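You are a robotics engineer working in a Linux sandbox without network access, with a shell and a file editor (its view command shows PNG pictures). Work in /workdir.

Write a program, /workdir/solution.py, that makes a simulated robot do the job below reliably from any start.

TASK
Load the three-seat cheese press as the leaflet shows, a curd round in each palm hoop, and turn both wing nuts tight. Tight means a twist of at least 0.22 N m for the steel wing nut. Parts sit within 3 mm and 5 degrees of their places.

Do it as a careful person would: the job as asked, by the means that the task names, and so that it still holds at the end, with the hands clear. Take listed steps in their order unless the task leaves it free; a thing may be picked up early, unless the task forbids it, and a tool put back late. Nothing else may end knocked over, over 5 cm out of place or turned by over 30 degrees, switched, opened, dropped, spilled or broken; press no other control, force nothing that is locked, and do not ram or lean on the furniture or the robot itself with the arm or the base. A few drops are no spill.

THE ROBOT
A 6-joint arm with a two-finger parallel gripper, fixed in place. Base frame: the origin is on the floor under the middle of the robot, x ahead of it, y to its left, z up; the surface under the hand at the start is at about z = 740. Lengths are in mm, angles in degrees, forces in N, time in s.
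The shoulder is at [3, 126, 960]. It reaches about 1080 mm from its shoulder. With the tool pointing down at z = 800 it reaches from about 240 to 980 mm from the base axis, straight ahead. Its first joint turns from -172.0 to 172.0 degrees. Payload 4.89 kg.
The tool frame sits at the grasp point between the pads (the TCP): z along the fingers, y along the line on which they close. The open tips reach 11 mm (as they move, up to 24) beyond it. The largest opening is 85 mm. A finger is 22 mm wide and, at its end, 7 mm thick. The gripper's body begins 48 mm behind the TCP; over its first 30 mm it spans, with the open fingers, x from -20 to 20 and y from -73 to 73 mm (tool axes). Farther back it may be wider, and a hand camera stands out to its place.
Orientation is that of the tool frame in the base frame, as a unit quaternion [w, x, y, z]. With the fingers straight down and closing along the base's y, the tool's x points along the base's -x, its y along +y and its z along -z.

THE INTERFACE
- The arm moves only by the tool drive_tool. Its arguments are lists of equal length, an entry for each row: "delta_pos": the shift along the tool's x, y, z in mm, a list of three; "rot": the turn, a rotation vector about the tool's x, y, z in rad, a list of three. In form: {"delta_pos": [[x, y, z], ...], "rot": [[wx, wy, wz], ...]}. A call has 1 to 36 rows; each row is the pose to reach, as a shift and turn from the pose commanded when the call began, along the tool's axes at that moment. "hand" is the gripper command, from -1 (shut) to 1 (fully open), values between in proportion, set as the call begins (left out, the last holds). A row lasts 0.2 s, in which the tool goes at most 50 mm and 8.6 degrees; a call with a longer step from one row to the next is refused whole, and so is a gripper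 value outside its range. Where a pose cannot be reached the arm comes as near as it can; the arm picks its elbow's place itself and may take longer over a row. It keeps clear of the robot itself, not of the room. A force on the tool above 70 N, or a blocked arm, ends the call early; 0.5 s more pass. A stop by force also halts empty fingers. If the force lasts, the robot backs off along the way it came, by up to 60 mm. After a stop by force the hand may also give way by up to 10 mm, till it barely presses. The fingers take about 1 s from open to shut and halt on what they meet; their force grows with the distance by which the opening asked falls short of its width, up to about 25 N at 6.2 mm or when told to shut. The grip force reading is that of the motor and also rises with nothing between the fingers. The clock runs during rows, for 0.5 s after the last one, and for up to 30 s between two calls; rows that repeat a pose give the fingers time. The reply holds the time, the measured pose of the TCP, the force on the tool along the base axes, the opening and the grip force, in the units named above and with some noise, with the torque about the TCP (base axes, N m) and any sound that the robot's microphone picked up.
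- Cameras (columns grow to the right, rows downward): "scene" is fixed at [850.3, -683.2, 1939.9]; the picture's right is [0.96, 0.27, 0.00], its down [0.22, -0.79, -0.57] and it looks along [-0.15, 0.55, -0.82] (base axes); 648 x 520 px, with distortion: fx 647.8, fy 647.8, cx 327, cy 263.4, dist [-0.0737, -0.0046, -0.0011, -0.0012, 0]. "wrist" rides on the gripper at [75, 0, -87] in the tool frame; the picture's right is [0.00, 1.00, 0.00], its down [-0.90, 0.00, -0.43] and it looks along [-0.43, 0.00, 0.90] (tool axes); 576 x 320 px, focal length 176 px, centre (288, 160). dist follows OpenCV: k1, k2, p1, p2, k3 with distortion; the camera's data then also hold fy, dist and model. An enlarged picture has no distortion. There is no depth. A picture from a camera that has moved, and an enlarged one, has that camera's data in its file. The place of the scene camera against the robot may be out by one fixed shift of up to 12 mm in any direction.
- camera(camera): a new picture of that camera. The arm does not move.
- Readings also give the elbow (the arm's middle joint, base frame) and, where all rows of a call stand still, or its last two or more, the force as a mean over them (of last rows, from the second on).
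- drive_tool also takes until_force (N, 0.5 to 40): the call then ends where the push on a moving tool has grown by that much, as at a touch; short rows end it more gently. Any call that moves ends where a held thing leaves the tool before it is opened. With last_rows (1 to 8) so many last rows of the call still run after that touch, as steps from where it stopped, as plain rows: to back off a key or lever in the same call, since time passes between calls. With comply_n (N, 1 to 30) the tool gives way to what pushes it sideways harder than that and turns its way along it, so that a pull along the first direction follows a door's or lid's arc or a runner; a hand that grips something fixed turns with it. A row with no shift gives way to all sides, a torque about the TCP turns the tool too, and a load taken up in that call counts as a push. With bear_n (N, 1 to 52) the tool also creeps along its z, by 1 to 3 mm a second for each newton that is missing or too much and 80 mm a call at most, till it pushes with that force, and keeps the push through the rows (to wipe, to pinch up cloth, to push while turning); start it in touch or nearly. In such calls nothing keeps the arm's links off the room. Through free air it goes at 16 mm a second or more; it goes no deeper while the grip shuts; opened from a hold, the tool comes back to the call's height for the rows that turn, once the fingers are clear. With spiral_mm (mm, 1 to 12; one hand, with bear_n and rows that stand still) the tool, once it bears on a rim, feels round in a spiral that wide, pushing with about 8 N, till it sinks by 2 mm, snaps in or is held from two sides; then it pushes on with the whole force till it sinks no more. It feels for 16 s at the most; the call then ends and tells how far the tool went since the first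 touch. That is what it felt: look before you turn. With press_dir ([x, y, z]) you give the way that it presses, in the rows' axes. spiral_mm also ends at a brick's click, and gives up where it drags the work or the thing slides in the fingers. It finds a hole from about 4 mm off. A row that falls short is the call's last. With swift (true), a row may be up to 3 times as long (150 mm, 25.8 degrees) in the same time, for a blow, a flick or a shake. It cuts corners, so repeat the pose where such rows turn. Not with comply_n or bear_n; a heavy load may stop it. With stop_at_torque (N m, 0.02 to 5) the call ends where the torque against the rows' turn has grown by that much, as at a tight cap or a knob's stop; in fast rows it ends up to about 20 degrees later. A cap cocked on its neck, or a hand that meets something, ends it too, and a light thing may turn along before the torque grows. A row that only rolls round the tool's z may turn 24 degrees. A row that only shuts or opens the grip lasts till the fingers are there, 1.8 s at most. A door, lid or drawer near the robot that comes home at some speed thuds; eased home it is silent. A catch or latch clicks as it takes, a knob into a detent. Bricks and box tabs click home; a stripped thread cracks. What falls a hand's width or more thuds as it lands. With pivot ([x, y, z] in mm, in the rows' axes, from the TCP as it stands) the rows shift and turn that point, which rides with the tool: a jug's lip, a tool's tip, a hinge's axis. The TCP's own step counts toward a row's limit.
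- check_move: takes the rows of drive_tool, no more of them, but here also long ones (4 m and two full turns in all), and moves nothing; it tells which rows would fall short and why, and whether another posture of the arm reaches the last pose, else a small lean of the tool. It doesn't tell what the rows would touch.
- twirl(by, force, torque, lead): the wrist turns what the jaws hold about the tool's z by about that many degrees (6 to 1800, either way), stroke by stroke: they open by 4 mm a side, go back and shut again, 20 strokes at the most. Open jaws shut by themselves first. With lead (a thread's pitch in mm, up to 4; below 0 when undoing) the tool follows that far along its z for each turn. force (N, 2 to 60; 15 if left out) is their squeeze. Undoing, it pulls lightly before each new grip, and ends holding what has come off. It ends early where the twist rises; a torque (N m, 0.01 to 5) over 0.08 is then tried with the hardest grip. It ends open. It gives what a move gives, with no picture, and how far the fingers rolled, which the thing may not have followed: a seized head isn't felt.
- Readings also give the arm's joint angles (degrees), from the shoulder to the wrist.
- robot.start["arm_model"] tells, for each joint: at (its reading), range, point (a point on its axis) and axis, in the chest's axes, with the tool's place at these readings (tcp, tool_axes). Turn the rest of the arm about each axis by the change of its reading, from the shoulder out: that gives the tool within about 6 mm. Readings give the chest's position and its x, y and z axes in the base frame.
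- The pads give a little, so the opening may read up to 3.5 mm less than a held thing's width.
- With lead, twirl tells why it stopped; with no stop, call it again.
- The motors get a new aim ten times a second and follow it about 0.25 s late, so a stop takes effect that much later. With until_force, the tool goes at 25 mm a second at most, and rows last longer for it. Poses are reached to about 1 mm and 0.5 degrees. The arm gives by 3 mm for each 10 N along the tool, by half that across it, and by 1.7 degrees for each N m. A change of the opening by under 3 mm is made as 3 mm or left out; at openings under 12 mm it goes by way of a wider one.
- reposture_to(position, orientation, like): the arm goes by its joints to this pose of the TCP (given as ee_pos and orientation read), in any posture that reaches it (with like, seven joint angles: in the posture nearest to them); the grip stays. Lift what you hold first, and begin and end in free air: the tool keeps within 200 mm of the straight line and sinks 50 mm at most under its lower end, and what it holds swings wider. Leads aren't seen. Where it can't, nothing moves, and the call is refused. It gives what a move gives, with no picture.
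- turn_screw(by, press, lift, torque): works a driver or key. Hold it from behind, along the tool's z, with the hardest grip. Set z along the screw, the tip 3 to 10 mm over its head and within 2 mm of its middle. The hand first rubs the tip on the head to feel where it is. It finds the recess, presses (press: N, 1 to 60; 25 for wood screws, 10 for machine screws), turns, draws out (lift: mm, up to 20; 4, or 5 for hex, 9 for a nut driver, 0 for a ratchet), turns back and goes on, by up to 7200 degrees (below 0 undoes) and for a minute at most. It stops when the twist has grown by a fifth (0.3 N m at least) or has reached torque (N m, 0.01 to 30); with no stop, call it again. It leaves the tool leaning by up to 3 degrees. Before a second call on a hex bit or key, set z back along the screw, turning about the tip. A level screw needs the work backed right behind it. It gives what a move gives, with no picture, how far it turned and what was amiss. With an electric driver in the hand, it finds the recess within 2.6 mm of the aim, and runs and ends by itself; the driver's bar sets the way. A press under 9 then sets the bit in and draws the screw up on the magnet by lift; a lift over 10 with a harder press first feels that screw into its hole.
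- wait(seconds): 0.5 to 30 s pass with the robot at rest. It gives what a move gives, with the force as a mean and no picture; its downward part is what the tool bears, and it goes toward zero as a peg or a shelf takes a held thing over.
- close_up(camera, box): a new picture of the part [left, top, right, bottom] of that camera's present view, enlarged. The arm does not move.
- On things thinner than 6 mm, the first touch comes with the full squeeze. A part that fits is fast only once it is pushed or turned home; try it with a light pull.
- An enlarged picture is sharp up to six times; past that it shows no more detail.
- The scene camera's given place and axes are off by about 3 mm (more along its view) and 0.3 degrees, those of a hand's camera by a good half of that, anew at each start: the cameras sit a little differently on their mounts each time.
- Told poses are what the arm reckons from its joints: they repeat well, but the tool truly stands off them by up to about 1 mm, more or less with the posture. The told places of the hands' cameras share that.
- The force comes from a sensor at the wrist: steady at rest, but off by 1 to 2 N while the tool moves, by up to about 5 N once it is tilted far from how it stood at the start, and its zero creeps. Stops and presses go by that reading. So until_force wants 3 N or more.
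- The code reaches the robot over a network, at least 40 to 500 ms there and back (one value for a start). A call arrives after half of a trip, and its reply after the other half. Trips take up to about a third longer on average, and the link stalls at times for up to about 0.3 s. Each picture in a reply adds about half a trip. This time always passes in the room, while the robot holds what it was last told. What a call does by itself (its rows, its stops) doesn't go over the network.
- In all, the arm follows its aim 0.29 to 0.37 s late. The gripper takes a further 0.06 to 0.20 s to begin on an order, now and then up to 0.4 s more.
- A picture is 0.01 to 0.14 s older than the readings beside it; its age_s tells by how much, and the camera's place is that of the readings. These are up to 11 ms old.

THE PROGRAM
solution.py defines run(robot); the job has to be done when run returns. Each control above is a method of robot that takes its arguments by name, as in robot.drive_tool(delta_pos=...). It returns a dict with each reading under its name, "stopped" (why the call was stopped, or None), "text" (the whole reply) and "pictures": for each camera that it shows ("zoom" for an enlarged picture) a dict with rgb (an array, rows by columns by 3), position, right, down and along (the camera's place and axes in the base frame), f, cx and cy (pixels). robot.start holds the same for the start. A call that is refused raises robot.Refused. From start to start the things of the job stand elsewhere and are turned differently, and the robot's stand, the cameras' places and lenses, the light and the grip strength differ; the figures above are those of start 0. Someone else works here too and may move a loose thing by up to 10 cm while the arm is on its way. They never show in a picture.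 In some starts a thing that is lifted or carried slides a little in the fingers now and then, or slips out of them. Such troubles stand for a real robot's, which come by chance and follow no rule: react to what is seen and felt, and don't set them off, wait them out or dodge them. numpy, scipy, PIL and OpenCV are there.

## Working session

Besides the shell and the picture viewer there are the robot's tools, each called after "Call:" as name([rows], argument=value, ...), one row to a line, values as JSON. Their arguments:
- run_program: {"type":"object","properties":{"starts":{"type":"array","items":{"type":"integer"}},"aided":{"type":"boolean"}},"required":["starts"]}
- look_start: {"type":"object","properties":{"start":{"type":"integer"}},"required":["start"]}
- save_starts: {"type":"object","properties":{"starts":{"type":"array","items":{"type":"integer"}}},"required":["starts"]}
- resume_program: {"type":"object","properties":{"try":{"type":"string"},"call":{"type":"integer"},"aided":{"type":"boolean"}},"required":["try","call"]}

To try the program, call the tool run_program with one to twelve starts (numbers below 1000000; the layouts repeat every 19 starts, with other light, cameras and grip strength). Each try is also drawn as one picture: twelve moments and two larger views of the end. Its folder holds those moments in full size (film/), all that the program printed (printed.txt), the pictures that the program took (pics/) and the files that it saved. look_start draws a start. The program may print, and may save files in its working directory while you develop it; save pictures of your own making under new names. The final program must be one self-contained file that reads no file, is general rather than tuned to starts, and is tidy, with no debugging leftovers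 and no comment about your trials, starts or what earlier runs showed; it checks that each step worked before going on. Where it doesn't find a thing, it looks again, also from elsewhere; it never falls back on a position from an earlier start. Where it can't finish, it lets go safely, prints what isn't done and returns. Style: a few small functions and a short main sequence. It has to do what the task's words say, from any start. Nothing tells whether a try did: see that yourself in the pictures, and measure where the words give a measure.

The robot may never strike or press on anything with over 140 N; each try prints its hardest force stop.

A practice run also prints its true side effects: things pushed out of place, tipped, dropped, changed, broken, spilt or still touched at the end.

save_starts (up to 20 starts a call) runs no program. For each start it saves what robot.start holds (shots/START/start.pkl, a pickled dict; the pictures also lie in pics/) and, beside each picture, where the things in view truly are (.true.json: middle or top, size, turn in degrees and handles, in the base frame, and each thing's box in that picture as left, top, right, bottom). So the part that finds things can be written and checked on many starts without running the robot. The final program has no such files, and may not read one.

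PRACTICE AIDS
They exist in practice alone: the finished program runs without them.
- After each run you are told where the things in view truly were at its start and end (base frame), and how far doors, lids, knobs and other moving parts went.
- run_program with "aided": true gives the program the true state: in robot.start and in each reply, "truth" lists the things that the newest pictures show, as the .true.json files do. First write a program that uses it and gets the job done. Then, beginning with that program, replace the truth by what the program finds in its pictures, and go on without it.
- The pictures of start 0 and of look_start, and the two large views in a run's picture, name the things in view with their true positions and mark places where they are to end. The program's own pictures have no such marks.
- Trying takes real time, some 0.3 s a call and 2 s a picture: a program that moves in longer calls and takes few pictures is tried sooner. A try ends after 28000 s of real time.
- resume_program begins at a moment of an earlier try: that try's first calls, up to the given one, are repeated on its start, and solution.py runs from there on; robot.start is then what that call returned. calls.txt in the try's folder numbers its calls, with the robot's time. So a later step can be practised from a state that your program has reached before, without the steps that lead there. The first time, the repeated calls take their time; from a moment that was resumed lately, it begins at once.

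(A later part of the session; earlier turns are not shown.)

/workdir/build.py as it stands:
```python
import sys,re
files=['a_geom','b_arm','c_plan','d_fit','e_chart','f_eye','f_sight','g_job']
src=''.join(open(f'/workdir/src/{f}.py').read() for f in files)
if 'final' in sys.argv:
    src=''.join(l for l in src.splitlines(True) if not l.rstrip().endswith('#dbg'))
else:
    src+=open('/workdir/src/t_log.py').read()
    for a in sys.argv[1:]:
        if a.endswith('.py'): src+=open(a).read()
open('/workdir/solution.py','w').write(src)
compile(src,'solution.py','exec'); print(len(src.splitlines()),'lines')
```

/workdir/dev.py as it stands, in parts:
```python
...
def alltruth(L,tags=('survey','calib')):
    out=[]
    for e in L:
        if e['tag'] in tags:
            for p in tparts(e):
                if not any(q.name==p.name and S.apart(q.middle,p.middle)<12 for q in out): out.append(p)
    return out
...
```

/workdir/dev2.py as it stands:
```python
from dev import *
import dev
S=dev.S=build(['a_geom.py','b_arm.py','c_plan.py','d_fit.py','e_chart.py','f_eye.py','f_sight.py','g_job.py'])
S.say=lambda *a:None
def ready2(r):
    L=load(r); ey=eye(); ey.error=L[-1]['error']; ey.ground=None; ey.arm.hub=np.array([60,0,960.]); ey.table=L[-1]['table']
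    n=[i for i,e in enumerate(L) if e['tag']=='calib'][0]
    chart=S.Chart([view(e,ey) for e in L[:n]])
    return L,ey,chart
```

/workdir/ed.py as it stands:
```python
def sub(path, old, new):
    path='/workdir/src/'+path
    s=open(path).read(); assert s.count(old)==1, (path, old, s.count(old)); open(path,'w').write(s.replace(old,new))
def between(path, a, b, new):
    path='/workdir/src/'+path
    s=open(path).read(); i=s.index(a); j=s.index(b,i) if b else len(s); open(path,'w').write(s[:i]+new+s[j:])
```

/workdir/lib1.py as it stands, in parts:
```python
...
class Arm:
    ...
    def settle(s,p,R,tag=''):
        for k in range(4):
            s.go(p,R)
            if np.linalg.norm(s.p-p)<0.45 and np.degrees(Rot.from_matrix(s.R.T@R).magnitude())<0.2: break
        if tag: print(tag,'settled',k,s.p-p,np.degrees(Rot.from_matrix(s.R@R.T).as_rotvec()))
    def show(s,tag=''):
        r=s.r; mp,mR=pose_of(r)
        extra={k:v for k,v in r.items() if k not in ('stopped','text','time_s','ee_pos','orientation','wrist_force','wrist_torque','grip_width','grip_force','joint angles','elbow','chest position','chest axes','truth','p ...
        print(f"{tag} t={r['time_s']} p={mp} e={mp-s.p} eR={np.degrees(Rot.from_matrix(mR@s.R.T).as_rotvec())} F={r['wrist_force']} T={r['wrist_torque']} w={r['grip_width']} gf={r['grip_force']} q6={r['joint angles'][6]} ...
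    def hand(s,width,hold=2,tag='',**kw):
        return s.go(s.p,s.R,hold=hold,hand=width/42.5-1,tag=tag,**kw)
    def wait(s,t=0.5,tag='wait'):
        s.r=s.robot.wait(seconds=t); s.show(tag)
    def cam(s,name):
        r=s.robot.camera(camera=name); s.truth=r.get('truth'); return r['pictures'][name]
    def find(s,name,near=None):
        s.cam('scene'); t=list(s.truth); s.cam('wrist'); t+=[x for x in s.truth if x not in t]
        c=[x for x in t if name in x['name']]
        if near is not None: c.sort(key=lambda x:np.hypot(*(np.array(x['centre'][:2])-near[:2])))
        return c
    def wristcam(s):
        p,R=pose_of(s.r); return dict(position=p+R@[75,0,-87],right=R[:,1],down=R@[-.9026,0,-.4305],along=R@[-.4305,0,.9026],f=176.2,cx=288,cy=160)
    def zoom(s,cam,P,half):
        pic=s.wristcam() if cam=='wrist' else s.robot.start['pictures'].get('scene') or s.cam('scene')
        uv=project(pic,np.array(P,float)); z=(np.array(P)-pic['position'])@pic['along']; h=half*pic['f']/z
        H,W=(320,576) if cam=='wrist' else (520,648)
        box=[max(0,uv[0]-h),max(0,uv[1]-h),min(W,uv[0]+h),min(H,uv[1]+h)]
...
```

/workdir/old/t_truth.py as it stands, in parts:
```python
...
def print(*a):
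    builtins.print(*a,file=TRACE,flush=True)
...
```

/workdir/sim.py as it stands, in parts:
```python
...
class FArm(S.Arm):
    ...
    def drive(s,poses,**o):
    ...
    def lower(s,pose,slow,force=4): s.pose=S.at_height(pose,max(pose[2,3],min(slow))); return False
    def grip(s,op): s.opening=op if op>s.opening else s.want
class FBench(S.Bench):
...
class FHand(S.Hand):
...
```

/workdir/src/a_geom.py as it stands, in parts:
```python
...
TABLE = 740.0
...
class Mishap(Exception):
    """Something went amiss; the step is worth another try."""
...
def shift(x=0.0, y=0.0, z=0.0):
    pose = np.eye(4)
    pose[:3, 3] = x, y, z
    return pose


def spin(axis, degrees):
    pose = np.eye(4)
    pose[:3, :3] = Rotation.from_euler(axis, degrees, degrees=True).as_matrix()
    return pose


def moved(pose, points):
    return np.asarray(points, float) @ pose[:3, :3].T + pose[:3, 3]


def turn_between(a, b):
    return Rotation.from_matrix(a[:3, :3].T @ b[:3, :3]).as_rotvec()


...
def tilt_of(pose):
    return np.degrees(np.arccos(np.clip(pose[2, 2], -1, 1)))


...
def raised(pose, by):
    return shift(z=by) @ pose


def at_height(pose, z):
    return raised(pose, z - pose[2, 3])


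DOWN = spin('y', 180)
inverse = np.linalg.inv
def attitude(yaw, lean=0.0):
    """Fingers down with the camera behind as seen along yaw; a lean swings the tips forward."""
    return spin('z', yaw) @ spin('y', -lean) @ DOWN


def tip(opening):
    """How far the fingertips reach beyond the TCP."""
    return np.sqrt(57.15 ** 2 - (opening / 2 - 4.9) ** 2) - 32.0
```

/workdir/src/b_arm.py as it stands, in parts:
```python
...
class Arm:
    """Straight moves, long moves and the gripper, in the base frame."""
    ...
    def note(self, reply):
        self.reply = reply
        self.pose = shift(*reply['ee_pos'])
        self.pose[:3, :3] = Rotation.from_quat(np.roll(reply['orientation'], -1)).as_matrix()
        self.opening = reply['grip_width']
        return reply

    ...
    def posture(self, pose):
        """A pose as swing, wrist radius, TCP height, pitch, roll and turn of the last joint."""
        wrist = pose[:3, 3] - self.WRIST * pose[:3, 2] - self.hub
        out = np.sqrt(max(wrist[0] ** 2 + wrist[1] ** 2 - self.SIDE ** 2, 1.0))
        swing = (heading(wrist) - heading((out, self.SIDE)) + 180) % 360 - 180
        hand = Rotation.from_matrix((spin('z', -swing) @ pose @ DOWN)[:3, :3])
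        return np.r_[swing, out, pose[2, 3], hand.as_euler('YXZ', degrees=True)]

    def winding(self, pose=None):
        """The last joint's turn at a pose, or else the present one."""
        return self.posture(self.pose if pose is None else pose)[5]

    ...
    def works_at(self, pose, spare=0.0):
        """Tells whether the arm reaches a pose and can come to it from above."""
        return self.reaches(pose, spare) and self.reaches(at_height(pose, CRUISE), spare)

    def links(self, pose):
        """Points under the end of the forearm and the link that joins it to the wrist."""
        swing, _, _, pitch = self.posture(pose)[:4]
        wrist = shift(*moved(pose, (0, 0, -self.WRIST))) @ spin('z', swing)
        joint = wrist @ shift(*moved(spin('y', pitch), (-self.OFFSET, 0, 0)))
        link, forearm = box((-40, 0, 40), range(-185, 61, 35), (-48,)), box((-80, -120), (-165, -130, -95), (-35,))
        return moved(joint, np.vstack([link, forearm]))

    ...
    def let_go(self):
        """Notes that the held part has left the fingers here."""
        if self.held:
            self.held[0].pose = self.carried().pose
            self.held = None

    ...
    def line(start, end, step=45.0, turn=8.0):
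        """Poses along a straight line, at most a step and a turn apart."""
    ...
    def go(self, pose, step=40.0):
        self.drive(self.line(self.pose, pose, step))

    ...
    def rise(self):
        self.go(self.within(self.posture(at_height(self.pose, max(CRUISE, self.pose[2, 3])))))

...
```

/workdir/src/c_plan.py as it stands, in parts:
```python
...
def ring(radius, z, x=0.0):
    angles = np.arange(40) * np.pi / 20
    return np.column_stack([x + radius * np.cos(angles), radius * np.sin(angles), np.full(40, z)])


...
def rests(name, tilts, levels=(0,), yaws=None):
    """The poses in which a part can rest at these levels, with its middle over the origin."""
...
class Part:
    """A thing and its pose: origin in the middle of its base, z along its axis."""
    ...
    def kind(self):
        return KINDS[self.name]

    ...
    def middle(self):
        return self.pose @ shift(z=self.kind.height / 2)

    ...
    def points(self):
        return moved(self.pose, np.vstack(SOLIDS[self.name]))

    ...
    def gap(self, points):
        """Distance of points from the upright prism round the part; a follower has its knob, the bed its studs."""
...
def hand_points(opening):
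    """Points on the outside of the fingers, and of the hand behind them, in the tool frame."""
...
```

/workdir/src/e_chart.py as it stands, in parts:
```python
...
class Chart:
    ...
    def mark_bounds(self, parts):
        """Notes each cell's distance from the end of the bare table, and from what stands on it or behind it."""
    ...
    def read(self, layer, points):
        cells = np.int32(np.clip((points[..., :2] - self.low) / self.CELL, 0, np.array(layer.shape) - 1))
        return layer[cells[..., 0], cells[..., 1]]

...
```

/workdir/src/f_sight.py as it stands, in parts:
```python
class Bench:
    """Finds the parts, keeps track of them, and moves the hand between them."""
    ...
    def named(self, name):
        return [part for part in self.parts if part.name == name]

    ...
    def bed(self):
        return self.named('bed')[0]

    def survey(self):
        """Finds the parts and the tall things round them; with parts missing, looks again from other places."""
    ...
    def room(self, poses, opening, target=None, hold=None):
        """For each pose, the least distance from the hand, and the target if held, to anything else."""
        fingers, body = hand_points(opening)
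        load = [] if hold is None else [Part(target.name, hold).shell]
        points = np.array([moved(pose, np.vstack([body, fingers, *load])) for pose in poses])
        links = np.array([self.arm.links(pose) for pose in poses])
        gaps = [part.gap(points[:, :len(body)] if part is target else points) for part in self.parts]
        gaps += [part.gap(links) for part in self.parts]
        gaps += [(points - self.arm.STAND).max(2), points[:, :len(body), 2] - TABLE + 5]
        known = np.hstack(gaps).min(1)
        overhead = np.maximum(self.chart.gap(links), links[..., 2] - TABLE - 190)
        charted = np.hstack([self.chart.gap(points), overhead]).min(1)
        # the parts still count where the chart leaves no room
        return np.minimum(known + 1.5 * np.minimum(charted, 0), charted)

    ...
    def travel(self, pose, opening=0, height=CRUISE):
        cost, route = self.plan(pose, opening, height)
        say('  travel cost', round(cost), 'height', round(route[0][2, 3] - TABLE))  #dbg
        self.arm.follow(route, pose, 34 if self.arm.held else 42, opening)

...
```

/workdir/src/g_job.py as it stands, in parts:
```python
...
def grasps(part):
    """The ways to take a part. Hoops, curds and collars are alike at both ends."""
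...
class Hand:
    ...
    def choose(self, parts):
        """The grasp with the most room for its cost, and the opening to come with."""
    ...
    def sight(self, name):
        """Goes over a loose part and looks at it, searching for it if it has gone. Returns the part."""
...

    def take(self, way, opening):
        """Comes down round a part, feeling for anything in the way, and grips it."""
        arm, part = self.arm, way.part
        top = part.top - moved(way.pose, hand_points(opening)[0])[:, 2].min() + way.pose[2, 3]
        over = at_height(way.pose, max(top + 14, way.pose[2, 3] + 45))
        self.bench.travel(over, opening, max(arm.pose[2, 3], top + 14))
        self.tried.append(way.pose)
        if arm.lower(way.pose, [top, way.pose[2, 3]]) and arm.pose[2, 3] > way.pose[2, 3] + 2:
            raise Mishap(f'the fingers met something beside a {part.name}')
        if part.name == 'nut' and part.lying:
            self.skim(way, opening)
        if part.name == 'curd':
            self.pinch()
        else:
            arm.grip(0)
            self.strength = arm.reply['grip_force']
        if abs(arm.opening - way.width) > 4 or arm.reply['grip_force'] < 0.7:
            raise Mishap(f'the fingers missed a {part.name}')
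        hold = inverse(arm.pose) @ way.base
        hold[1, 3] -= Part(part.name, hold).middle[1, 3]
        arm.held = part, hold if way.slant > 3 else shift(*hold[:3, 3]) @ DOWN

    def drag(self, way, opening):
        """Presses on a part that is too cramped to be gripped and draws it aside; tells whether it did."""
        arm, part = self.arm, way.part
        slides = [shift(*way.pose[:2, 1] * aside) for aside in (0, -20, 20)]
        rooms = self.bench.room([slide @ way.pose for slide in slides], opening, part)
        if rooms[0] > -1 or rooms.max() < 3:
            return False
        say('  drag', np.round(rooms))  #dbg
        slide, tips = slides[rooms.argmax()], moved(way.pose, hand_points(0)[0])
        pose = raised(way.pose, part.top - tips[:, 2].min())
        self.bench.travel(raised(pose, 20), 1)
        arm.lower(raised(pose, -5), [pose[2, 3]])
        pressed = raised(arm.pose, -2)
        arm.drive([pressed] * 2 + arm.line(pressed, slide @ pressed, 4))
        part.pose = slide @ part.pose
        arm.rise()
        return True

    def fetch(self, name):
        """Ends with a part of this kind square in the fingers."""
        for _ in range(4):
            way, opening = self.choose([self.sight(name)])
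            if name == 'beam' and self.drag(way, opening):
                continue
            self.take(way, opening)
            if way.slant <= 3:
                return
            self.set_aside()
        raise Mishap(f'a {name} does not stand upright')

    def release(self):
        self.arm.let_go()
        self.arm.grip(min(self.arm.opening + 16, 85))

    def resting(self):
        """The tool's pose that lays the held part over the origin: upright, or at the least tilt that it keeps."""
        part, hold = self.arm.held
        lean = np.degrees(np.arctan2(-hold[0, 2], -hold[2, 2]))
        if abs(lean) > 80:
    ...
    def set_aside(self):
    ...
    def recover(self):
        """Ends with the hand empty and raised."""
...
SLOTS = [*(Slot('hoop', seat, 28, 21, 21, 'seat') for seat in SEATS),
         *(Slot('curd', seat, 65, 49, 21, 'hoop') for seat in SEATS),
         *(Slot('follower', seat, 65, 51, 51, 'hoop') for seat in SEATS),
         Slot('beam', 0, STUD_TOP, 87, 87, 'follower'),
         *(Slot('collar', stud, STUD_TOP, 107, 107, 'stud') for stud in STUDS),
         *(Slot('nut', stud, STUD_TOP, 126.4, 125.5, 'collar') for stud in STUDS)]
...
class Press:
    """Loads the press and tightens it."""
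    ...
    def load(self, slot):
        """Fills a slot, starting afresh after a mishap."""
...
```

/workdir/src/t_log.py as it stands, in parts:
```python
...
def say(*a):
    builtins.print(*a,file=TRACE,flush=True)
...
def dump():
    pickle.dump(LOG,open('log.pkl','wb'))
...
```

```bash
cd /workdir; cat > t47.py <<'E'
from sim import *
np.set_printoptions(suppress=True,precision=1,linewidth=190)
arm=FArm()
P=[S.Part('bed',S.shift(559,200,740)@S.spin('z',-38)),S.Part('beam',S.shift(560,200,827)@S.spin('z',-38))]
Q=[S.Part('bed',S.shift(571,207,740)@S.spin('z',-43)),S.Part('beam',S.shift(571,207,827)@S.spin('z',-43))]
nut=S.Part('nut',S.shift(587.3,410.5,750.2)@S.spin('z',-90+1)@S.spin('x',103)); print(nut.middle[:3,3])
for w in S.grasps(nut):
    if abs(w.slant-58)<2 and abs(arm.posture(w.pose)[5])<90:
        for dz in (45,33,0):
            pose=S.raised(w.pose,dz); l=arm.links(pose)
            print(pose[:3,3],arm.posture(pose),'true',np.array([p.gap(l).min() for p in P]),'believed',np.array([p.gap(l).min() for p in Q]), l[P[1].gap(l).argmin()])
print(l)
E
python t47.py; python - <<'E'
import pickle,numpy as np
np.set_printoptions(suppress=True,precision=1,linewidth=190)
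s=pickle.load(open('/workdir/shots/0/start.pkl','rb')); m=s['arm_model']
print(np.array(m['point'])+s['chest position']); print(np.array(m['axis']))
E
```

```text
[575.1 410.3 747.4]
[560.4 410.  809.9] [ 36.2 506.2 809.9 -39.2 -24.1 -26.5] true [ 8.4 22.8] believed [32.5 24. ] [468.4 235.7 869.8]
[560.4 410.  797.9] [ 36.2 506.2 797.9 -39.2 -24.1 -26.5] true [ 8.4 10.8] believed [32.5 24. ] [447.7 263.9 857.8]
[560.4 410.  764.9] [ 36.2 506.2 764.9 -39.2 -24.1 -26.5] true [8.4 2.7] believed [32.5 24. ] [447.7 263.9 824.8]
[[403.9 188.4 824.8]
 [436.2 212.  824.8]
 [468.4 235.7 824.8]
 [383.2 216.6 824.8]
 [415.5 240.3 824.8]
 [447.7 263.9 824.8]
 [362.5 244.9 824.8]
 [394.8 268.5 824.8]
 [427.1 292.1 824.8]
 [341.8 273.1 824.8]
 [374.1 296.7 824.8]
 [406.4 320.4 824.8]
 [321.1 301.3 824.8]
 [353.4 325.  824.8]
 [385.7 348.6 824.8]
 [300.5 329.6 824.8]
 [332.7 353.2 824.8]
 [365.  376.8 824.8]
 [279.8 357.8 824.8]
 [312.  381.4 824.8]
 [344.3 405.1 824.8]
 [259.1 386.  824.8]
 [291.3 409.7 824.8]
 [323.6 433.3 824.8]
 [359.8 180.9 837.8]
 [327.5 157.2 837.8]
 [339.1 209.1 837.8]
 [306.9 185.5 837.8]
 [318.4 237.4 837.8]
 [286.2 213.7 837.8]]
[[  60.    -0.1  960. ]
 [   3.2  125.7  960. ]
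 [   3.2  125.7  960. ]
 [  42.2   -0.5 1384.7]
 [ 381.6  152.8 1262.4]
 [ 329.4  268.6 1262.4]
 [ 420.3  309.8 1162.2]]
[[ 0.   0.   1. ]
 [-0.4  0.9  0. ]
 [ 0.   0.   0. ]
 [-0.4  0.9  0. ]
 [ 0.4 -0.9  0. ]
 [-0.9 -0.4  0. ]
 [-0.   0.  -1. ]]
```

```bash
cd /workdir; python - <<'E'
from ed import *
between('g_job.py',"    def drag(self, way, opening):","    def release(self):",'''    def drag(self, way, opening):
        """Presses on a part that is too cramped to be gripped and draws it aside; tells whether it did."""
        arm, bench, part = self.arm, self.bench, way.part
        crest = part.points[part.points[:, 2] > part.top - 1].mean(0)
        steps = np.vstack([(0, 0, 0), ring(20, 0)[::2], ring(40, 0)[::2]])
        rooms = bench.room([shift(*step) @ way.pose for step in steps], opening, part)
        merits = np.minimum(rooms, bench.chart.read(bench.chart.bare, crest + steps) - 30)
        best = np.argmax(np.minimum(merits, 15) - np.linalg.norm(steps, axis=1) / 8)
        slide = shift(*steps[best])
        poses = [shift(*crest) @ attitude(yaw, lean) @ shift(z=-tip(0))
                 for lean in (0, 25, -25) for yaw in range(0, 360, 15)]
        poses = [pose for pose in poses if arm.works_at(pose) and arm.works_at(slide @ pose)]
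        if rooms[0] > -1 or merits[best] < rooms[0] + 4 or not poses:
            return False
        turns = [np.linalg.norm(turn_between(arm.pose, pose)) + tilt_of(pose @ DOWN) / 10 for pose in poses]
        pose = poses[np.argmax(np.minimum(bench.room(poses, 0, part), 10) - turns)]
        say('  drag', np.round(rooms[[0, best]]), np.round(steps[best]), 'room', np.round(bench.room([pose], 0, part)), 'lean', round(tilt_of(pose @ DOWN)))  #dbg
        bench.travel(self.above(pose, 20, 0, part), 1)
        arm.lower(raised(pose, -14), [pose[2, 3]])
        pressed = raised(arm.pose, -2)
        arm.drive([pressed] * 2 + arm.line(pressed, slide @ pressed, 4))
        part.pose = slide @ part.pose
        arm.rise()
        return True

    def fetch(self, name):
        """Ends with a part of this kind square in the fingers."""
        for _ in range(6):
            way, opening = self.choose([self.sight(name)])
            if way.part.kind.oblong and self.drag(way, opening):
                continue
            self.take(way, opening)
            if way.slant <= 3:
                return
            self.set_aside()
        raise Mishap(f'a {name} does not stand upright')

''')
sub('g_job.py','''    def take(self, way, opening):
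''','''    def above(self, pose, by, opening, part):
        """A pose at least so far above another, and higher if that gives the hand room."""
        poses = [raised(pose, by + more) for more in range(0, 91, 15)]
        return poses[np.argmax(self.bench.room(poses, opening, part) > 3)]

    def take(self, way, opening):
''')
sub('g_job.py',"""        over = at_height(way.pose, max(top + 14, way.pose[2, 3] + 45))
        self.bench.travel(over, opening, max(arm.pose[2, 3], top + 14))
""","""        over = self.above(way.pose, max(top + 14 - way.pose[2, 3], 45), opening, part)
        self.bench.travel(over, opening, max(arm.pose[2, 3], over[2, 3]))
""")
sub('f_sight.py',"gaps += [part.gap(links) for part in self.parts]","gaps += [part.gap(links) - 10 for part in self.parts]")
E
cat > stage_nut.py <<'E'

def run(robot):
    np.set_printoptions(suppress=True)
    rng = np.random.default_rng(int(robot.start['pictures']['wrist']['rgb'].sum()))
    bench = Bench(Arm(robot)); press = Press(bench); arm, hand = bench.arm, press.hand
    try:
        bench.survey()
        phantom = Part('beam', bench.bed.pose @ shift(z=87), True)
        bench.parts.append(phantom)
        hand.fetch('nut'); nut = arm.held[0]
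        for other in bench.named('nut'):
            other.loaded = other is not nut
        for k in range(5):
            for _ in range(6):
                try:
                    if not arm.held:
                        hand.fetch('nut')
                        for other in bench.named('nut'):
                            other.loaded = other is not arm.held[0]
                    phantom.pose = shift(z=-500) @ bench.bed.pose
                    hold = arm.held[1]
                    while True:
                        lean = 40 if k % 5 else 0
                        goal = bench.bed.pose @ shift(rng.uniform(-140, 140), rng.choice((-1, 1)) * rng.uniform(80, 92), 0) @ spin('z', rng.uniform(0, 360))
                        goal = goal @ shift(z=46 + lean / 4) @ attitude(0, lean)
                        if arm.works_at(goal, 20) and bench.room([goal], 20, arm.held[0], hold)[0] > 6:
                            break
                    bench.travel(goal)
                    arm.let_go(); arm.grip(24); arm.note(robot.wait(seconds=1)); arm.rise()
                    phantom.pose = bench.bed.pose @ shift(z=87)
                    say('  DROPPED', k)
                    break
                except Mishap as mishap:
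                    print('mishap', mishap); say('  MISHAP', mishap); hand.recover()
        hand.fetch('nut'); hand.set_aside()
        print('nut fetched')
    except (Trouble, Mishap) as trouble:
        print('Stopped', trouble)
    finally:
        dump()
E
python build.py stage_nut.py; (timeout 250 python sim.py 0 0 3 > tmp/a0.txt & timeout 250 python sim.py 1 0 3 > tmp/a1.txt; wait); cat tmp/a0.txt tmp/a1.txt | grep -v '\[\]$' | cut -c1-260; cat tmp/a0.txt tmp/a1.txt | wc -l
```

```text
1621 lines
1 0 [('short', 'nut', [67.0, 248.0, 848.0, -45.0, -5.0, -5.0])]
1 2 none
13
```

Call:
run_program(starts=[211,216,217,218], aided=true)

```text
start 211: the program ran to its end; ended at 309 s after 110 calls; force stops 0; side effects: none; picture: runs/039_start211/film.png
truly, at the start (base frame, mm): three-seat press bed middle [570.0, 205.0, 805.0], turned -44.0 degrees; plaited palm hoop middle [780.0, 47.0, 762.0], turned -110.0 degrees; fresh curd round middle [211.0, 379.0, 755.0], turned -24.0 degrees; beech follower middle [451.0, 94.0, 758.0], turned 82.0 degrees; plaited palm hoop middle [965.0, -118.0, 762.0], turned 112.0 degrees; fresh curd round middle [362.0, 386.0, 765.0], turned 7.0 degrees; beech follower middle [591.0, 19.0, 758.0], turned -71.0 degrees; plaited palm hoop middle [919.0, -15.0, 762.0], turned 83.0 degrees; fresh curd round middle [647.0, 396.0, 755.0], turned 88.0 degrees; beech follower middle [670.0, -84.0, 758.0], turned -108.0 degrees; dark press beam middle [795.0, 211.0, 750.0], turned 143.0 degrees; brass collar middle [501.0, 421.0, 746.0], turned -48.0 degrees; brass collar middle [438.0, 518.0, 746.0], turned 89.0 degrees; steel wing nut middle [574.0, 345.0, 747.0], turned 94.0 degrees; steel wing nut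 middle [379.0, 615.0, 747.0], turned 82.0 degrees; white draining board middle [351.0, 426.0, 745.0], turned -60.0 degrees
truly, at the end (base frame, mm): three-seat press bed middle [570.0, 205.0, 805.0], turned -44.0 degrees; plaited palm hoop middle [780.0, 47.0, 762.0], turned -110.0 degrees; fresh curd round middle [211.0, 379.0, 755.0], turned -24.0 degrees; beech follower middle [451.0, 94.0, 758.0], turned 82.0 degrees; plaited palm hoop middle [965.0, -118.0, 762.0], turned 112.0 degrees; fresh curd round middle [362.0, 386.0, 765.0], turned 7.0 degrees; beech follower middle [591.0, 19.0, 758.0], turned -71.0 degrees; plaited palm hoop middle [919.0, -15.0, 762.0], turned 83.0 degrees; fresh curd round middle [647.0, 396.0, 755.0], turned 88.0 degrees; beech follower middle [670.0, -84.0, 758.0], turned -108.0 degrees; dark press beam middle [795.0, 211.0, 750.0], turned 143.0 degrees; brass collar middle [501.0, 421.0, 746.0], turned -48.0 degrees; brass collar middle [438.0, 518.0, 746.0], turned 89.0 degrees; steel wing nut middle [566.0, 365.0, 753.0], turned -90.0 degrees; steel wing nut middle [379.0, 615.0, 747.0], turned 82.0 degrees; press leaflet middle [807.0, 476.0, 873.0], turned -47.0 degrees
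nut fetched

start 216: the program ran to its end; ended at 249 s after 96 calls; force stops 0; side effects: none; picture: runs/039_start216/film.png
truly, at the start (base frame, mm): three-seat press bed middle [514.0, -328.0, 805.0], turned -89.0 degrees; plaited palm hoop middle [325.0, -369.0, 762.0], turned 128.0 degrees; fresh curd round middle [493.0, -30.0, 765.0], turned -149.0 degrees; beech follower middle [361.0, -699.0, 758.0], turned 66.0 degrees; plaited palm hoop middle [636.0, -592.0, 762.0], turned 151.0 degrees; fresh curd round middle [691.0, -95.0, 755.0], turned -6.0 degrees; beech follower middle [565.0, -832.0, 758.0], turned -178.0 degrees; plaited palm hoop middle [532.0, -604.0, 762.0], turned 146.0 degrees; fresh curd round middle [293.0, -42.0, 755.0], turned -94.0 degrees; beech follower middle [583.0, -746.0, 758.0], turned -137.0 degrees; dark press beam middle [660.0, -363.0, 750.0], turned -82.0 degrees; brass collar middle [407.0, -340.0, 746.0], turned 80.0 degrees; brass collar middle [360.0, -94.0, 746.0], turned 161.0 degrees; steel wing nut middle [357.0, -28.0, 747.0], turned -82.0 degrees; steel wing nut middle [608.0, -16.0, 747.0], turned 135.0 degrees
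truly, at the end (base frame, mm): three-seat press bed middle [514.0, -328.0, 805.0], turned -89.0 degrees; plaited palm hoop middle [325.0, -369.0, 762.0], turned 128.0 degrees; fresh curd round middle [493.0, -30.0, 765.0], turned -149.0 degrees; plaited palm hoop middle [636.0, -592.0, 762.0], turned 151.0 degrees; fresh curd round middle [691.0, -95.0, 755.0], turned -6.0 degrees; plaited palm hoop middle [532.0, -604.0, 762.0], turned 146.0 degrees; fresh curd round middle [293.0, -42.0, 755.0], turned -94.0 degrees; beech follower middle [583.0, -746.0, 758.0], turned -137.0 degrees; dark press beam middle [661.0, -362.0, 750.0], turned -82.0 degrees; brass collar middle [407.0, -340.0, 746.0], turned 80.0 degrees; brass collar middle [360.0, -94.0, 746.0], turned 161.0 degrees; steel wing nut middle [357.0, -28.0, 747.0], turned -82.0 degrees; steel wing nut middle [599.0, -451.0, 753.0], turned -106.0 degrees; press leaflet middle [829.0, -370.0, 873.0], turned -91.0 degrees; white draining board middle [493.0, -45.0, 745.0], turned -101.0 degrees
Stopped a part has slipped

start 217: the program ran to its end; ended at 347 s after 112 calls; force stops 0; side effects: none; picture: runs/039_start217/film.png
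truly, at the start (base frame, mm): three-seat press bed middle [235.0, 517.0, 805.0], turned 0.0 degrees; plaited palm hoop middle [556.0, 458.0, 762.0], turned 5.0 degrees; fresh curd round middle [20.0, 572.0, 755.0], turned 79.0 degrees; beech follower middle [540.0, 581.0, 758.0], turned -93.0 degrees; plaited palm hoop middle [333.0, 681.0, 762.0], turned -96.0 degrees; fresh curd round middle [12.0, 267.0, 755.0], turned 66.0 degrees; beech follower middle [768.0, 600.0, 758.0], turned -99.0 degrees; plaited palm hoop middle [663.0, 616.0, 762.0], turned 82.0 degrees; fresh curd round middle [46.0, 788.0, 755.0], turned -17.0 degrees; beech follower middle [739.0, 493.0, 758.0], turned -19.0 degrees; dark press beam middle [250.0, 605.0, 750.0], turned 0.0 degrees; brass collar middle [98.0, 324.0, 746.0], turned 127.0 degrees; brass collar middle [344.0, 414.0, 746.0], turned -33.0 degrees; steel wing nut middle [-212.0, 364.0, 747.0], turned 173.0 degrees; steel wing nut middle [12.0, 391.0, 747.0], turned -175.0 degrees
truly, at the end (base frame, mm): three-seat press bed middle [235.0, 517.0, 805.0], turned 0.0 degrees; plaited palm hoop middle [556.0, 458.0, 762.0], turned 5.0 degrees; fresh curd round middle [20.0, 572.0, 755.0], turned 79.0 degrees; beech follower middle [540.0, 581.0, 758.0], turned -93.0 degrees; plaited palm hoop middle [333.0, 681.0, 762.0], turned -96.0 degrees; fresh curd round middle [12.0, 267.0, 755.0], turned 66.0 degrees; beech follower middle [768.0, 600.0, 758.0], turned -99.0 degrees; plaited palm hoop middle [663.0, 616.0, 762.0], turned 82.0 degrees; fresh curd round middle [46.0, 788.0, 755.0], turned -17.0 degrees; beech follower middle [739.0, 493.0, 758.0], turned -19.0 degrees; dark press beam middle [250.0, 605.0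, 750.0], turned 0.0 degrees; brass collar middle [98.0, 324.0, 746.0], turned 127.0 degrees; brass collar middle [344.0, 414.0, 746.0], turned -33.0 degrees; steel wing nut middle [-212.0, 364.0, 747.0], turned 173.0 degrees; steel wing nut middle [424.0, 386.0, 753.0], turned -30.0 degrees
mishap the fingers missed a nut
nut fetched

start 218: the program ran to its end; ended at 288 s after 102 calls; force stops 0; side effects: none; picture: runs/039_start218/film.png
truly, at the start (base frame, mm): three-seat press bed middle [629.0, 30.0, 805.0], turned 37.0 degrees; plaited palm hoop middle [520.0, 147.0, 762.0], turned -114.0 degrees; fresh curd round middle [433.0, 365.0, 762.0], turned -89.0 degrees; beech follower middle [888.0, 91.0, 758.0], turned 169.0 degrees; plaited palm hoop middle [1034.0, 25.0, 762.0], turned 157.0 degrees; fresh curd round middle [417.0, 195.0, 755.0], turned 96.0 degrees; beech follower middle [1040.0, -110.0, 758.0], turned 26.0 degrees; plaited palm hoop middle [790.0, -209.0, 762.0], turned -26.0 degrees; fresh curd round middle [439.0, 480.0, 755.0], turned -44.0 degrees; beech follower middle [816.0, 32.0, 758.0], turned -57.0 degrees; dark press beam middle [761.0, 293.0, 750.0], turned -37.0 degrees; brass collar middle [666.0, 564.0, 746.0], turned -41.0 degrees; brass collar middle [275.0, 342.0, 746.0], turned -116.0 degrees; steel wing nut middle [594.0, 493.0, 747.0], turned 69.0 degrees; steel wing nut middle [374.0, 265.0, 747.0], turned 156.0 degrees; white draining board middle [541.0, 316.0, 745.0], turned -31.0 degrees
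truly, at the end (base frame, mm): three-seat press bed middle [629.0, 30.0, 805.0], turned 37.0 degrees; plaited palm hoop middle [520.0, 147.0, 762.0], turned -114.0 degrees; fresh curd round middle [433.0, 365.0, 762.0], turned -89.0 degrees; beech follower middle [888.0, 91.0, 758.0], turned 169.0 degrees; plaited palm hoop middle [1034.0, 25.0, 762.0], turned 157.0 degrees; fresh curd round middle [417.0, 195.0, 755.0], turned 96.0 degrees; beech follower middle [1040.0, -110.0, 758.0], turned 26.0 degrees; plaited palm hoop middle [790.0, -209.0, 762.0], turned -26.0 degrees; fresh curd round middle [439.0, 480.0, 755.0], turned -44.0 degrees; beech follower middle [816.0, 32.0, 758.0], turned -57.0 degrees; dark press beam middle [761.0, 293.0, 750.0], turned -37.0 degrees; brass collar middle [666.0, 564.0, 746.0], turned -41.0 degrees; brass collar middle [275.0, 342.0, 746.0], turned -116.0 degrees; steel wing nut middle [670.0, -94.0, 753.0], turned -150.0 degrees; steel wing nut middle [374.0, 265.0, 747.0], turned 156.0 degrees
mishap the fingers missed a nut
nut fetched
```

```bash
cd /workdir; for r in runs/039_*; do echo "== $r"; grep -v '^    \|travel cost\|found' $r/trace.txt | grep -B2 -A3 'drag\|MISHAP' | cut -c1-130 | head -40; done; echo; grep -h '  grasp' runs/039_*/trace.txt | grep -o 'room -\?[0-9]*' | sort | uniq -c | sort -k3 -n | head -8
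```

```text
== runs/039_start211
== runs/039_start216
== runs/039_start217
  look nut 0.81 [186.3 418.  740. ] tilt 0 moved 3.4 ERR [ 0.3 -0.  -0.5] ttilt 0 dyaw 0
  grasp nut [186. 418. 780.] merit 9.8 room 17 slant 0 roll -16 opening 20.5
  MISHAP the fingers missed a nut
  grasp nut [186. 418. 780.] merit 7.8 room 15 slant 0 roll 164 opening 20.5
  look nut 0.05 [193.8 399.5 740. ] tilt 0 moved 20.0 ERR [70.8 14.5 -0.5] ttilt 0 dyaw -35
  search nut [186. 418. 740.]
== runs/039_start218
  look nut 0.77 [713.  -19.8 740. ] tilt 0 moved 1.2 ERR [ 0.  -0.8 -0.5] ttilt 0 dyaw 0
  grasp nut [713. -20. 780.] merit 6.7 room 7 slant 0 roll 48 opening 20.5
  MISHAP the fingers missed a nut
  grasp nut [713. -20. 780.] merit 5.2 room 7 slant 0 roll -132 opening 20.5
  look nut 0.09 [701.3   3.8 740. ] tilt 0 moved 26.4 ERR [26.3 73.8 -0.5] ttilt 0 dyaw 15
  search nut [713. -20. 740.]

      1 room -1
      1 room 0
      1 room 1
      1 room 2
      5 room 3
      3 room 4
      1 room 5
      2 room 6
```

```bash
cd /workdir; cat > t48.py <<'E'
from sim import *
np.set_printoptions(suppress=True,precision=1,linewidth=190)
L,ey,chart=ready2('runs/038_start211'); chart.mark_bounds(alltruth(L[:8]))
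B=S.shift(571,207,740)@S.spin('z',-43)
P=[S.Part('bed',B)]+[S.Part(s.name,B@S.shift(s.along,0,s.rest),True) for s in S.SLOTS[:-1]]
nut=S.Part('nut',S.shift(544.9,351.2,750.2)@S.spin('z',-90+7)@S.spin('x',103)); print((S.inverse(B)@nut.middle)[:3,3])
arm=FArm(); arm.pose=S.shift(540,350,945)@S.attitude(0); b=FBench(arm,chart,P+[nut]); h=FHand(b)
for w in list(S.grasps(nut))[:9]:
    f,body=S.hand_points(54); pts=S.moved(w.pose,np.vstack([f,body]))
    print(round(w.slant),b.room([w.pose],54,nut),[(p.name,round(p.gap(pts).min())) for p in P if p.gap(pts).min()<5],[(p.name,round(p.gap(arm.links(w.pose)).min())) for p in P if p.gap(arm.links(w.pose)).min()<15],round(chart.gap(pts).min()),arm.works_at(w.pose))
S.say=builtins.print
way,op=h.choose([nut]); print(h.drag(way,op)); h.choose([nut])
# how often is a lying nut cramped, by its distance from the press's axis
rng=np.random.default_rng(0); S.say=lambda *a:None
for d in (70,80,90,100,110):
    R=[];R2=[]
    for k in range(14):
        nut.pose=B@S.shift(rng.uniform(-160,160),d*rng.choice((-1,1)),-740)@S.rests('nut',(103,),yaws=[rng.uniform(0,360)])[0]
        way,op=h.choose([nut]); R.append(round(b.room([way.pose],op,nut)[0]))
        if h.drag(way,op): way,op=h.choose([nut]); R[-1]=(R[-1],round(b.room([way.pose],op,nut)[0]))
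    print(d,R)
E
python t48.py
```

```text
[-125.3   78.3    7.4]
103 [-14.] [('bed', -14), ('follower', 3), ('beam', -3)] [] 132 True
113 [-13.7] [('bed', -14), ('beam', 5)] [] 114 True
93 [-14.2] [('bed', -14), ('hoop', 4), ('follower', 4), ('beam', -10), ('collar', 4), ('nut', -1)] [] 152 True
123 [-14.8] [('bed', -15)] [] 98 True
83 [-15.] [('bed', -15), ('hoop', 0), ('follower', -1), ('beam', -15), ('collar', -7), ('nut', -8)] [] 160 True
135 [-13.6] [('bed', -14)] [] 80 True
71 [-14.1] [('bed', -14), ('hoop', -2), ('follower', 2), ('beam', -13), ('collar', -8), ('nut', -7)] [] 160 True
148 [-9.9] [('bed', -10)] [] 53 False
58 [-13.7] [('bed', -14), ('follower', 3), ('beam', -13), ('collar', -7), ('nut', -7)] [] 160 True
  grasp nut [518. 348. 765.] merit -68.5 room -14 slant 58 roll -17 opening 54
  drag [-14.  -1.] [ 0. 40.  0.] room [10.] lean 0
  travel cost 0 height 205Traceback (most recent call last):
  File "/workdir/t48.py", line 12, in <module>
    way,op=h.choose([nut]); print(h.drag(way,op)); h.choose([nut])
                                  ~~~~~~^^^^^^^^
  File "sol", line 1251, in drag
  File "/workdir/sim.py", line 15, in drive
    if r.min()<3: EV.append(('route',s.step,round(r.min()),int(r.argmin())+3,len(poses),bool(part)))
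                                     ^^^^^^
AttributeError: 'FArm' object has no attribute 'step'
```

```bash
cd /workdir; python - <<'E'
from ed import *
sub('g_job.py',"steps = np.vstack([(0, 0, 0), ring(20, 0)[::2], ring(40, 0)[::2]])","steps = np.vstack([ring(far, 0)[::2] for far in (0, 20, 40, 60)])")
E
sed -i 's/arm=FArm(); arm.pose/arm=FArm(); arm.step=""; arm.pose/' t48.py; python t48.py | tail -9
```

```text
  drag [-14.  10.] [ 0. 60.  0.] room [10.] lean 0
  travel cost 0 height 205
True
  grasp nut [518. 408. 765.] merit -7.6 room 6 slant 58 roll -22 opening 62
70 [-11, 9, (-17, 18), -15, (-16, 9), (-9, 21), (-11, 20), (-7, 10), (-13, 14), (-16, 15), 4, (-11, 15), (-16, 10), (-9, 9)]
80 [(-1, 13), (-14, 20), (-10, 13), (-11, 10), (-11, 14), (-6, 18), (-3, 13), (-7, 18), (-15, 6), 7, (-10, 10), (-15, 15), (-5, 9), -1]
90 [14, 28, 13, 28, 9, 1, 3, (-2, 7), 12, 11, 19, 2, 0, (-3, 9)]
100 [11, 5, 6, 7, 8, 8, 30, -1, 2, 6, 3, 6, 3, 20]
110 [19, 28, 8, 18, 31, 2, 11, 18, 19, 8, 10, 19, 16, 9]
```

```bash
cd /workdir; cat >> t48.py <<'E'
for k in range(60):
    nut.pose=B@S.shift(rng.uniform(-160,160),72*rng.choice((-1,1)),-740)@S.rests('nut',(103,),yaws=[rng.uniform(0,360)])[0]
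    way,op=h.choose([nut]); r=b.room([way.pose],op,nut)[0]; loc=(S.inverse(B)@nut.middle)[:2,3]
    if r<-1 and not h.drag(way,op):
        steps=np.vstack([S.ring(f,0)[::2] for f in (0,20,40,60)]); rooms=b.room([S.shift(*s)@way.pose for s in steps],op,nut); bare=chart.read(chart.bare,nut.middle[:3,3]+steps)
        print('no drag',loc,round(r),'slant',round(way.slant),'best room',rooms.max().round(),'bare there',bare[rooms.argmax()],'bare here',bare[0])
E
python t48.py | tail -n +19
python - <<'E'
s=open('/workdir/stage_nut.py').read()
i=s.index("        hand.fetch('nut'); nut"); j=s.index("        hand.fetch('nut'); hand.set_aside()")
s=s[:i]+'''        for k in range(4):
            try:
                lying = [nut for nut in bench.named('nut') if nut.lying]
                for nut in bench.named('nut'):
                    nut.loaded = nut is not (lying or bench.named('nut'))[0]
                nut = hand.sight('nut')
                way = min((w for w in grasps(nut) if arm.works_at(w.pose)), key=lambda w: tilt_of(w.pose @ DOWN) + abs(arm.winding(w.pose)) / 90)
                phantom.pose = shift(z=-500) @ bench.bed.pose
                hand.take(way, way.width + 16)
                hold, rest = arm.held[1], shift(*-nut.middle[:2, 3], -TABLE) @ arm.pose
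                for _ in range(3000):
                    goal = bench.bed.pose @ shift(rng.uniform(-140, 140), rng.choice((-1, 1)) * rng.uniform(70, 80), 29) @ spin('z', rng.uniform(0, 360)) @ rest
                    if arm.works_at(goal, 20) and bench.room([goal], arm.opening + 8, nut, hold)[0] > 0.5 and abs((inverse(bench.bed.pose) @ goal @ hold)[1, 0]) < 0.75:
                        break
                bench.travel(raised(goal, 30)); arm.go(goal)
                arm.let_go(); arm.grip(arm.opening + 10); arm.note(robot.wait(seconds=1)); arm.rise()
                phantom.pose = bench.bed.pose @ shift(z=87)
                say('  DROPPED', k)
                while True:
                    way, opening = hand.choose([hand.sight('nut')])
                    if not hand.drag(way, opening):
                        break
            except Mishap as mishap:
                print('mishap', mishap); say('  MISHAP', mishap); hand.recover()
'''+s[j:]
open('/workdir/stage_nut.py','w').write(s)
E
python build.py stage_nut.py
```

```text
100 [11, 5, 6, 7, 8, 8, 30, -1, 2, 6, 3, 6, 3, 20]
110 [19, 28, 8, 18, 31, 2, 11, 18, 19, 8, 10, 19, 16, 9]
no drag [32.7 72. ] -15 slant 58 best room -13.0 bare there 176.40007 bare here 178.79076
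no drag [-103.3   72. ] -14 slant 71 best room -10.0 bare there 182.99077 bare here 191.39078
no drag [32.9 72. ] -14 slant 71 best room -13.0 bare there 164.38144 bare here 178.79076
no drag [ 1.2 72. ] -14 slant 71 best room -13.0 bare there 168.00006 bare here 182.99077
no drag [-22.9 -72. ] -16 slant 58 best room -14.0 bare there 188.35353 bare here 243.53497
no drag [27.6 72. ] -15 slant 58 best room -14.0 bare there 122.38139 bare here 180.60007
no drag [-19.4 -72. ] -14 slant 71 best room -7.0 bare there 184.15353 bare here 243.60013
1620 lines
```

Call:
run_program(starts=[211,216,218], aided=true)

```text
start 211: the program ran to its end; ended at 236 s after 93 calls; force stops 0; side effects: none; picture: runs/040_start211/film.png
truly, at the start (base frame, mm): three-seat press bed middle [570.0, 205.0, 805.0], turned -44.0 degrees; plaited palm hoop middle [780.0, 47.0, 762.0], turned -110.0 degrees; fresh curd round middle [211.0, 379.0, 755.0], turned -24.0 degrees; beech follower middle [451.0, 94.0, 758.0], turned 82.0 degrees; plaited palm hoop middle [965.0, -118.0, 762.0], turned 112.0 degrees; fresh curd round middle [362.0, 386.0, 765.0], turned 7.0 degrees; beech follower middle [591.0, 19.0, 758.0], turned -71.0 degrees; plaited palm hoop middle [919.0, -15.0, 762.0], turned 83.0 degrees; fresh curd round middle [647.0, 396.0, 755.0], turned 88.0 degrees; beech follower middle [670.0, -84.0, 758.0], turned -108.0 degrees; dark press beam middle [795.0, 211.0, 750.0], turned 143.0 degrees; brass collar middle [501.0, 421.0, 746.0], turned -48.0 degrees; brass collar middle [438.0, 518.0, 746.0], turned 89.0 degrees; steel wing nut middle [574.0, 345.0, 747.0], turned 94.0 degrees; steel wing nut middle [379.0, 615.0, 747.0], turned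 82.0 degrees; white draining board middle [351.0, 426.0, 745.0], turned -60.0 degrees
truly, at the end (base frame, mm): three-seat press bed middle [570.0, 205.0, 805.0], turned -44.0 degrees; plaited palm hoop middle [780.0, 47.0, 762.0], turned -110.0 degrees; fresh curd round middle [211.0, 379.0, 755.0], turned -24.0 degrees; beech follower middle [451.0, 94.0, 758.0], turned 82.0 degrees; plaited palm hoop middle [965.0, -118.0, 762.0], turned 112.0 degrees; fresh curd round middle [362.0, 386.0, 765.0], turned 7.0 degrees; beech follower middle [591.0, 19.0, 758.0], turned -71.0 degrees; plaited palm hoop middle [919.0, -15.0, 762.0], turned 83.0 degrees; fresh curd round middle [647.0, 396.0, 755.0], turned 88.0 degrees; beech follower middle [670.0, -84.0, 758.0], turned -108.0 degrees; dark press beam middle [795.0, 211.0, 750.0], turned 143.0 degrees; brass collar middle [501.0, 421.0, 746.0], turned -48.0 degrees; brass collar middle [438.0, 518.0, 746.0], turned 89.0 degrees; steel wing nut middle [381.0, 170.0, 753.0], turned 120.0 degrees; steel wing nut middle [431.0, 245.0, 753.0], turned -68.0 degrees; white draining board middle [351.0, 426.0, 745.0], turned -60.0 degrees
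nut fetched

start 216: the program ran to its end; ended at 228 s after 90 calls; force stops 0; side effects: none; picture: runs/040_start216/film.png
truly, at the start (base frame, mm): three-seat press bed middle [514.0, -328.0, 805.0], turned -89.0 degrees; plaited palm hoop middle [325.0, -369.0, 762.0], turned 128.0 degrees; fresh curd round middle [493.0, -30.0, 765.0], turned -149.0 degrees; beech follower middle [361.0, -699.0, 758.0], turned 66.0 degrees; plaited palm hoop middle [636.0, -592.0, 762.0], turned 151.0 degrees; fresh curd round middle [691.0, -95.0, 755.0], turned -6.0 degrees; beech follower middle [565.0, -832.0, 758.0], turned -178.0 degrees; plaited palm hoop middle [532.0, -604.0, 762.0], turned 146.0 degrees; fresh curd round middle [293.0, -42.0, 755.0], turned -94.0 degrees; beech follower middle [583.0, -746.0, 758.0], turned -137.0 degrees; dark press beam middle [660.0, -363.0, 750.0], turned -82.0 degrees; brass collar middle [407.0, -340.0, 746.0], turned 80.0 degrees; brass collar middle [360.0, -94.0, 746.0], turned 161.0 degrees; steel wing nut middle [357.0, -28.0, 747.0], turned -82.0 degrees; steel wing nut middle [608.0, -16.0, 747.0], turned 135.0 degrees
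truly, at the end (base frame, mm): three-seat press bed middle [514.0, -328.0, 805.0], turned -89.0 degrees; plaited palm hoop middle [325.0, -369.0, 762.0], turned 128.0 degrees; fresh curd round middle [493.0, -30.0, 765.0], turned -149.0 degrees; beech follower middle [361.0, -699.0, 758.0], turned 66.0 degrees; plaited palm hoop middle [636.0, -592.0, 762.0], turned 151.0 degrees; fresh curd round middle [691.0, -95.0, 755.0], turned -6.0 degrees; beech follower middle [565.0, -832.0, 758.0], turned -178.0 degrees; plaited palm hoop middle [532.0, -604.0, 762.0], turned 146.0 degrees; fresh curd round middle [293.0, -42.0, 755.0], turned -94.0 degrees; beech follower middle [583.0, -746.0, 758.0], turned -137.0 degrees; dark press beam middle [660.0, -363.0, 750.0], turned -82.0 degrees; brass collar middle [360.0, -94.0, 746.0], turned 161.0 degrees; steel wing nut middle [580.0, -375.0, 753.0], turned -72.0 degrees; steel wing nut middle [592.0, -362.0, 753.0], turned -79.0 degrees
Stopped a nut is lost

start 218: the program ran to its end; ended at 184 s after 76 calls; force stops 0; side effects: none; picture: runs/040_start218/film.png
truly, at the start (base frame, mm): three-seat press bed middle [629.0, 30.0, 805.0], turned 37.0 degrees; plaited palm hoop middle [520.0, 147.0, 762.0], turned -114.0 degrees; fresh curd round middle [433.0, 365.0, 762.0], turned -89.0 degrees; beech follower middle [888.0, 91.0, 758.0], turned 169.0 degrees; plaited palm hoop middle [1034.0, 25.0, 762.0], turned 157.0 degrees; fresh curd round middle [417.0, 195.0, 755.0], turned 96.0 degrees; beech follower middle [1040.0, -110.0, 758.0], turned 26.0 degrees; plaited palm hoop middle [790.0, -209.0, 762.0], turned -26.0 degrees; fresh curd round middle [439.0, 480.0, 755.0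], turned -44.0 degrees; beech follower middle [816.0, 32.0, 758.0], turned -57.0 degrees; dark press beam middle [761.0, 293.0, 750.0], turned -37.0 degrees; brass collar middle [666.0, 564.0, 746.0], turned -41.0 degrees; brass collar middle [275.0, 342.0, 746.0], turned -116.0 degrees; steel wing nut middle [594.0, 493.0, 747.0], turned 69.0 degrees; steel wing nut middle [374.0, 265.0, 747.0], turned 156.0 degrees; white draining board middle [541.0, 316.0, 745.0], turned -31.0 degrees
truly, at the end (base frame, mm): three-seat press bed middle [630.0, 29.0, 805.0], turned 37.0 degrees; plaited palm hoop middle [520.0, 147.0, 762.0], turned -114.0 degrees; fresh curd round middle [433.0, 365.0, 762.0], turned -89.0 degrees; beech follower middle [888.0, 91.0, 758.0], turned 169.0 degrees; plaited palm hoop middle [1034.0, 25.0, 762.0], turned 157.0 degrees; fresh curd round middle [417.0, 195.0, 755.0], turned 96.0 degrees; beech follower middle [1040.0, -110.0, 758.0], turned 26.0 degrees; plaited palm hoop middle [790.0, -209.0, 762.0], turned -26.0 degrees; fresh curd round middle [439.0, 480.0, 755.0], turned -44.0 degrees; beech follower middle [816.0, 32.0, 758.0], turned -57.0 degrees; dark press beam middle [761.0, 293.0, 750.0], turned -37.0 degrees; brass collar middle [666.0, 564.0, 746.0], turned -41.0 degrees; brass collar middle [275.0, 342.0, 746.0], turned -116.0 degrees; steel wing nut middle [617.0, 160.0, 753.0], turned -150.0 degrees; steel wing nut middle [680.0, -37.0, 753.0], turned -152.0 degrees; white draining board middle [541.0, 316.0, 745.0], turned -31.0 degrees
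mishap the fingers met something beside a nut
nut fetched
```

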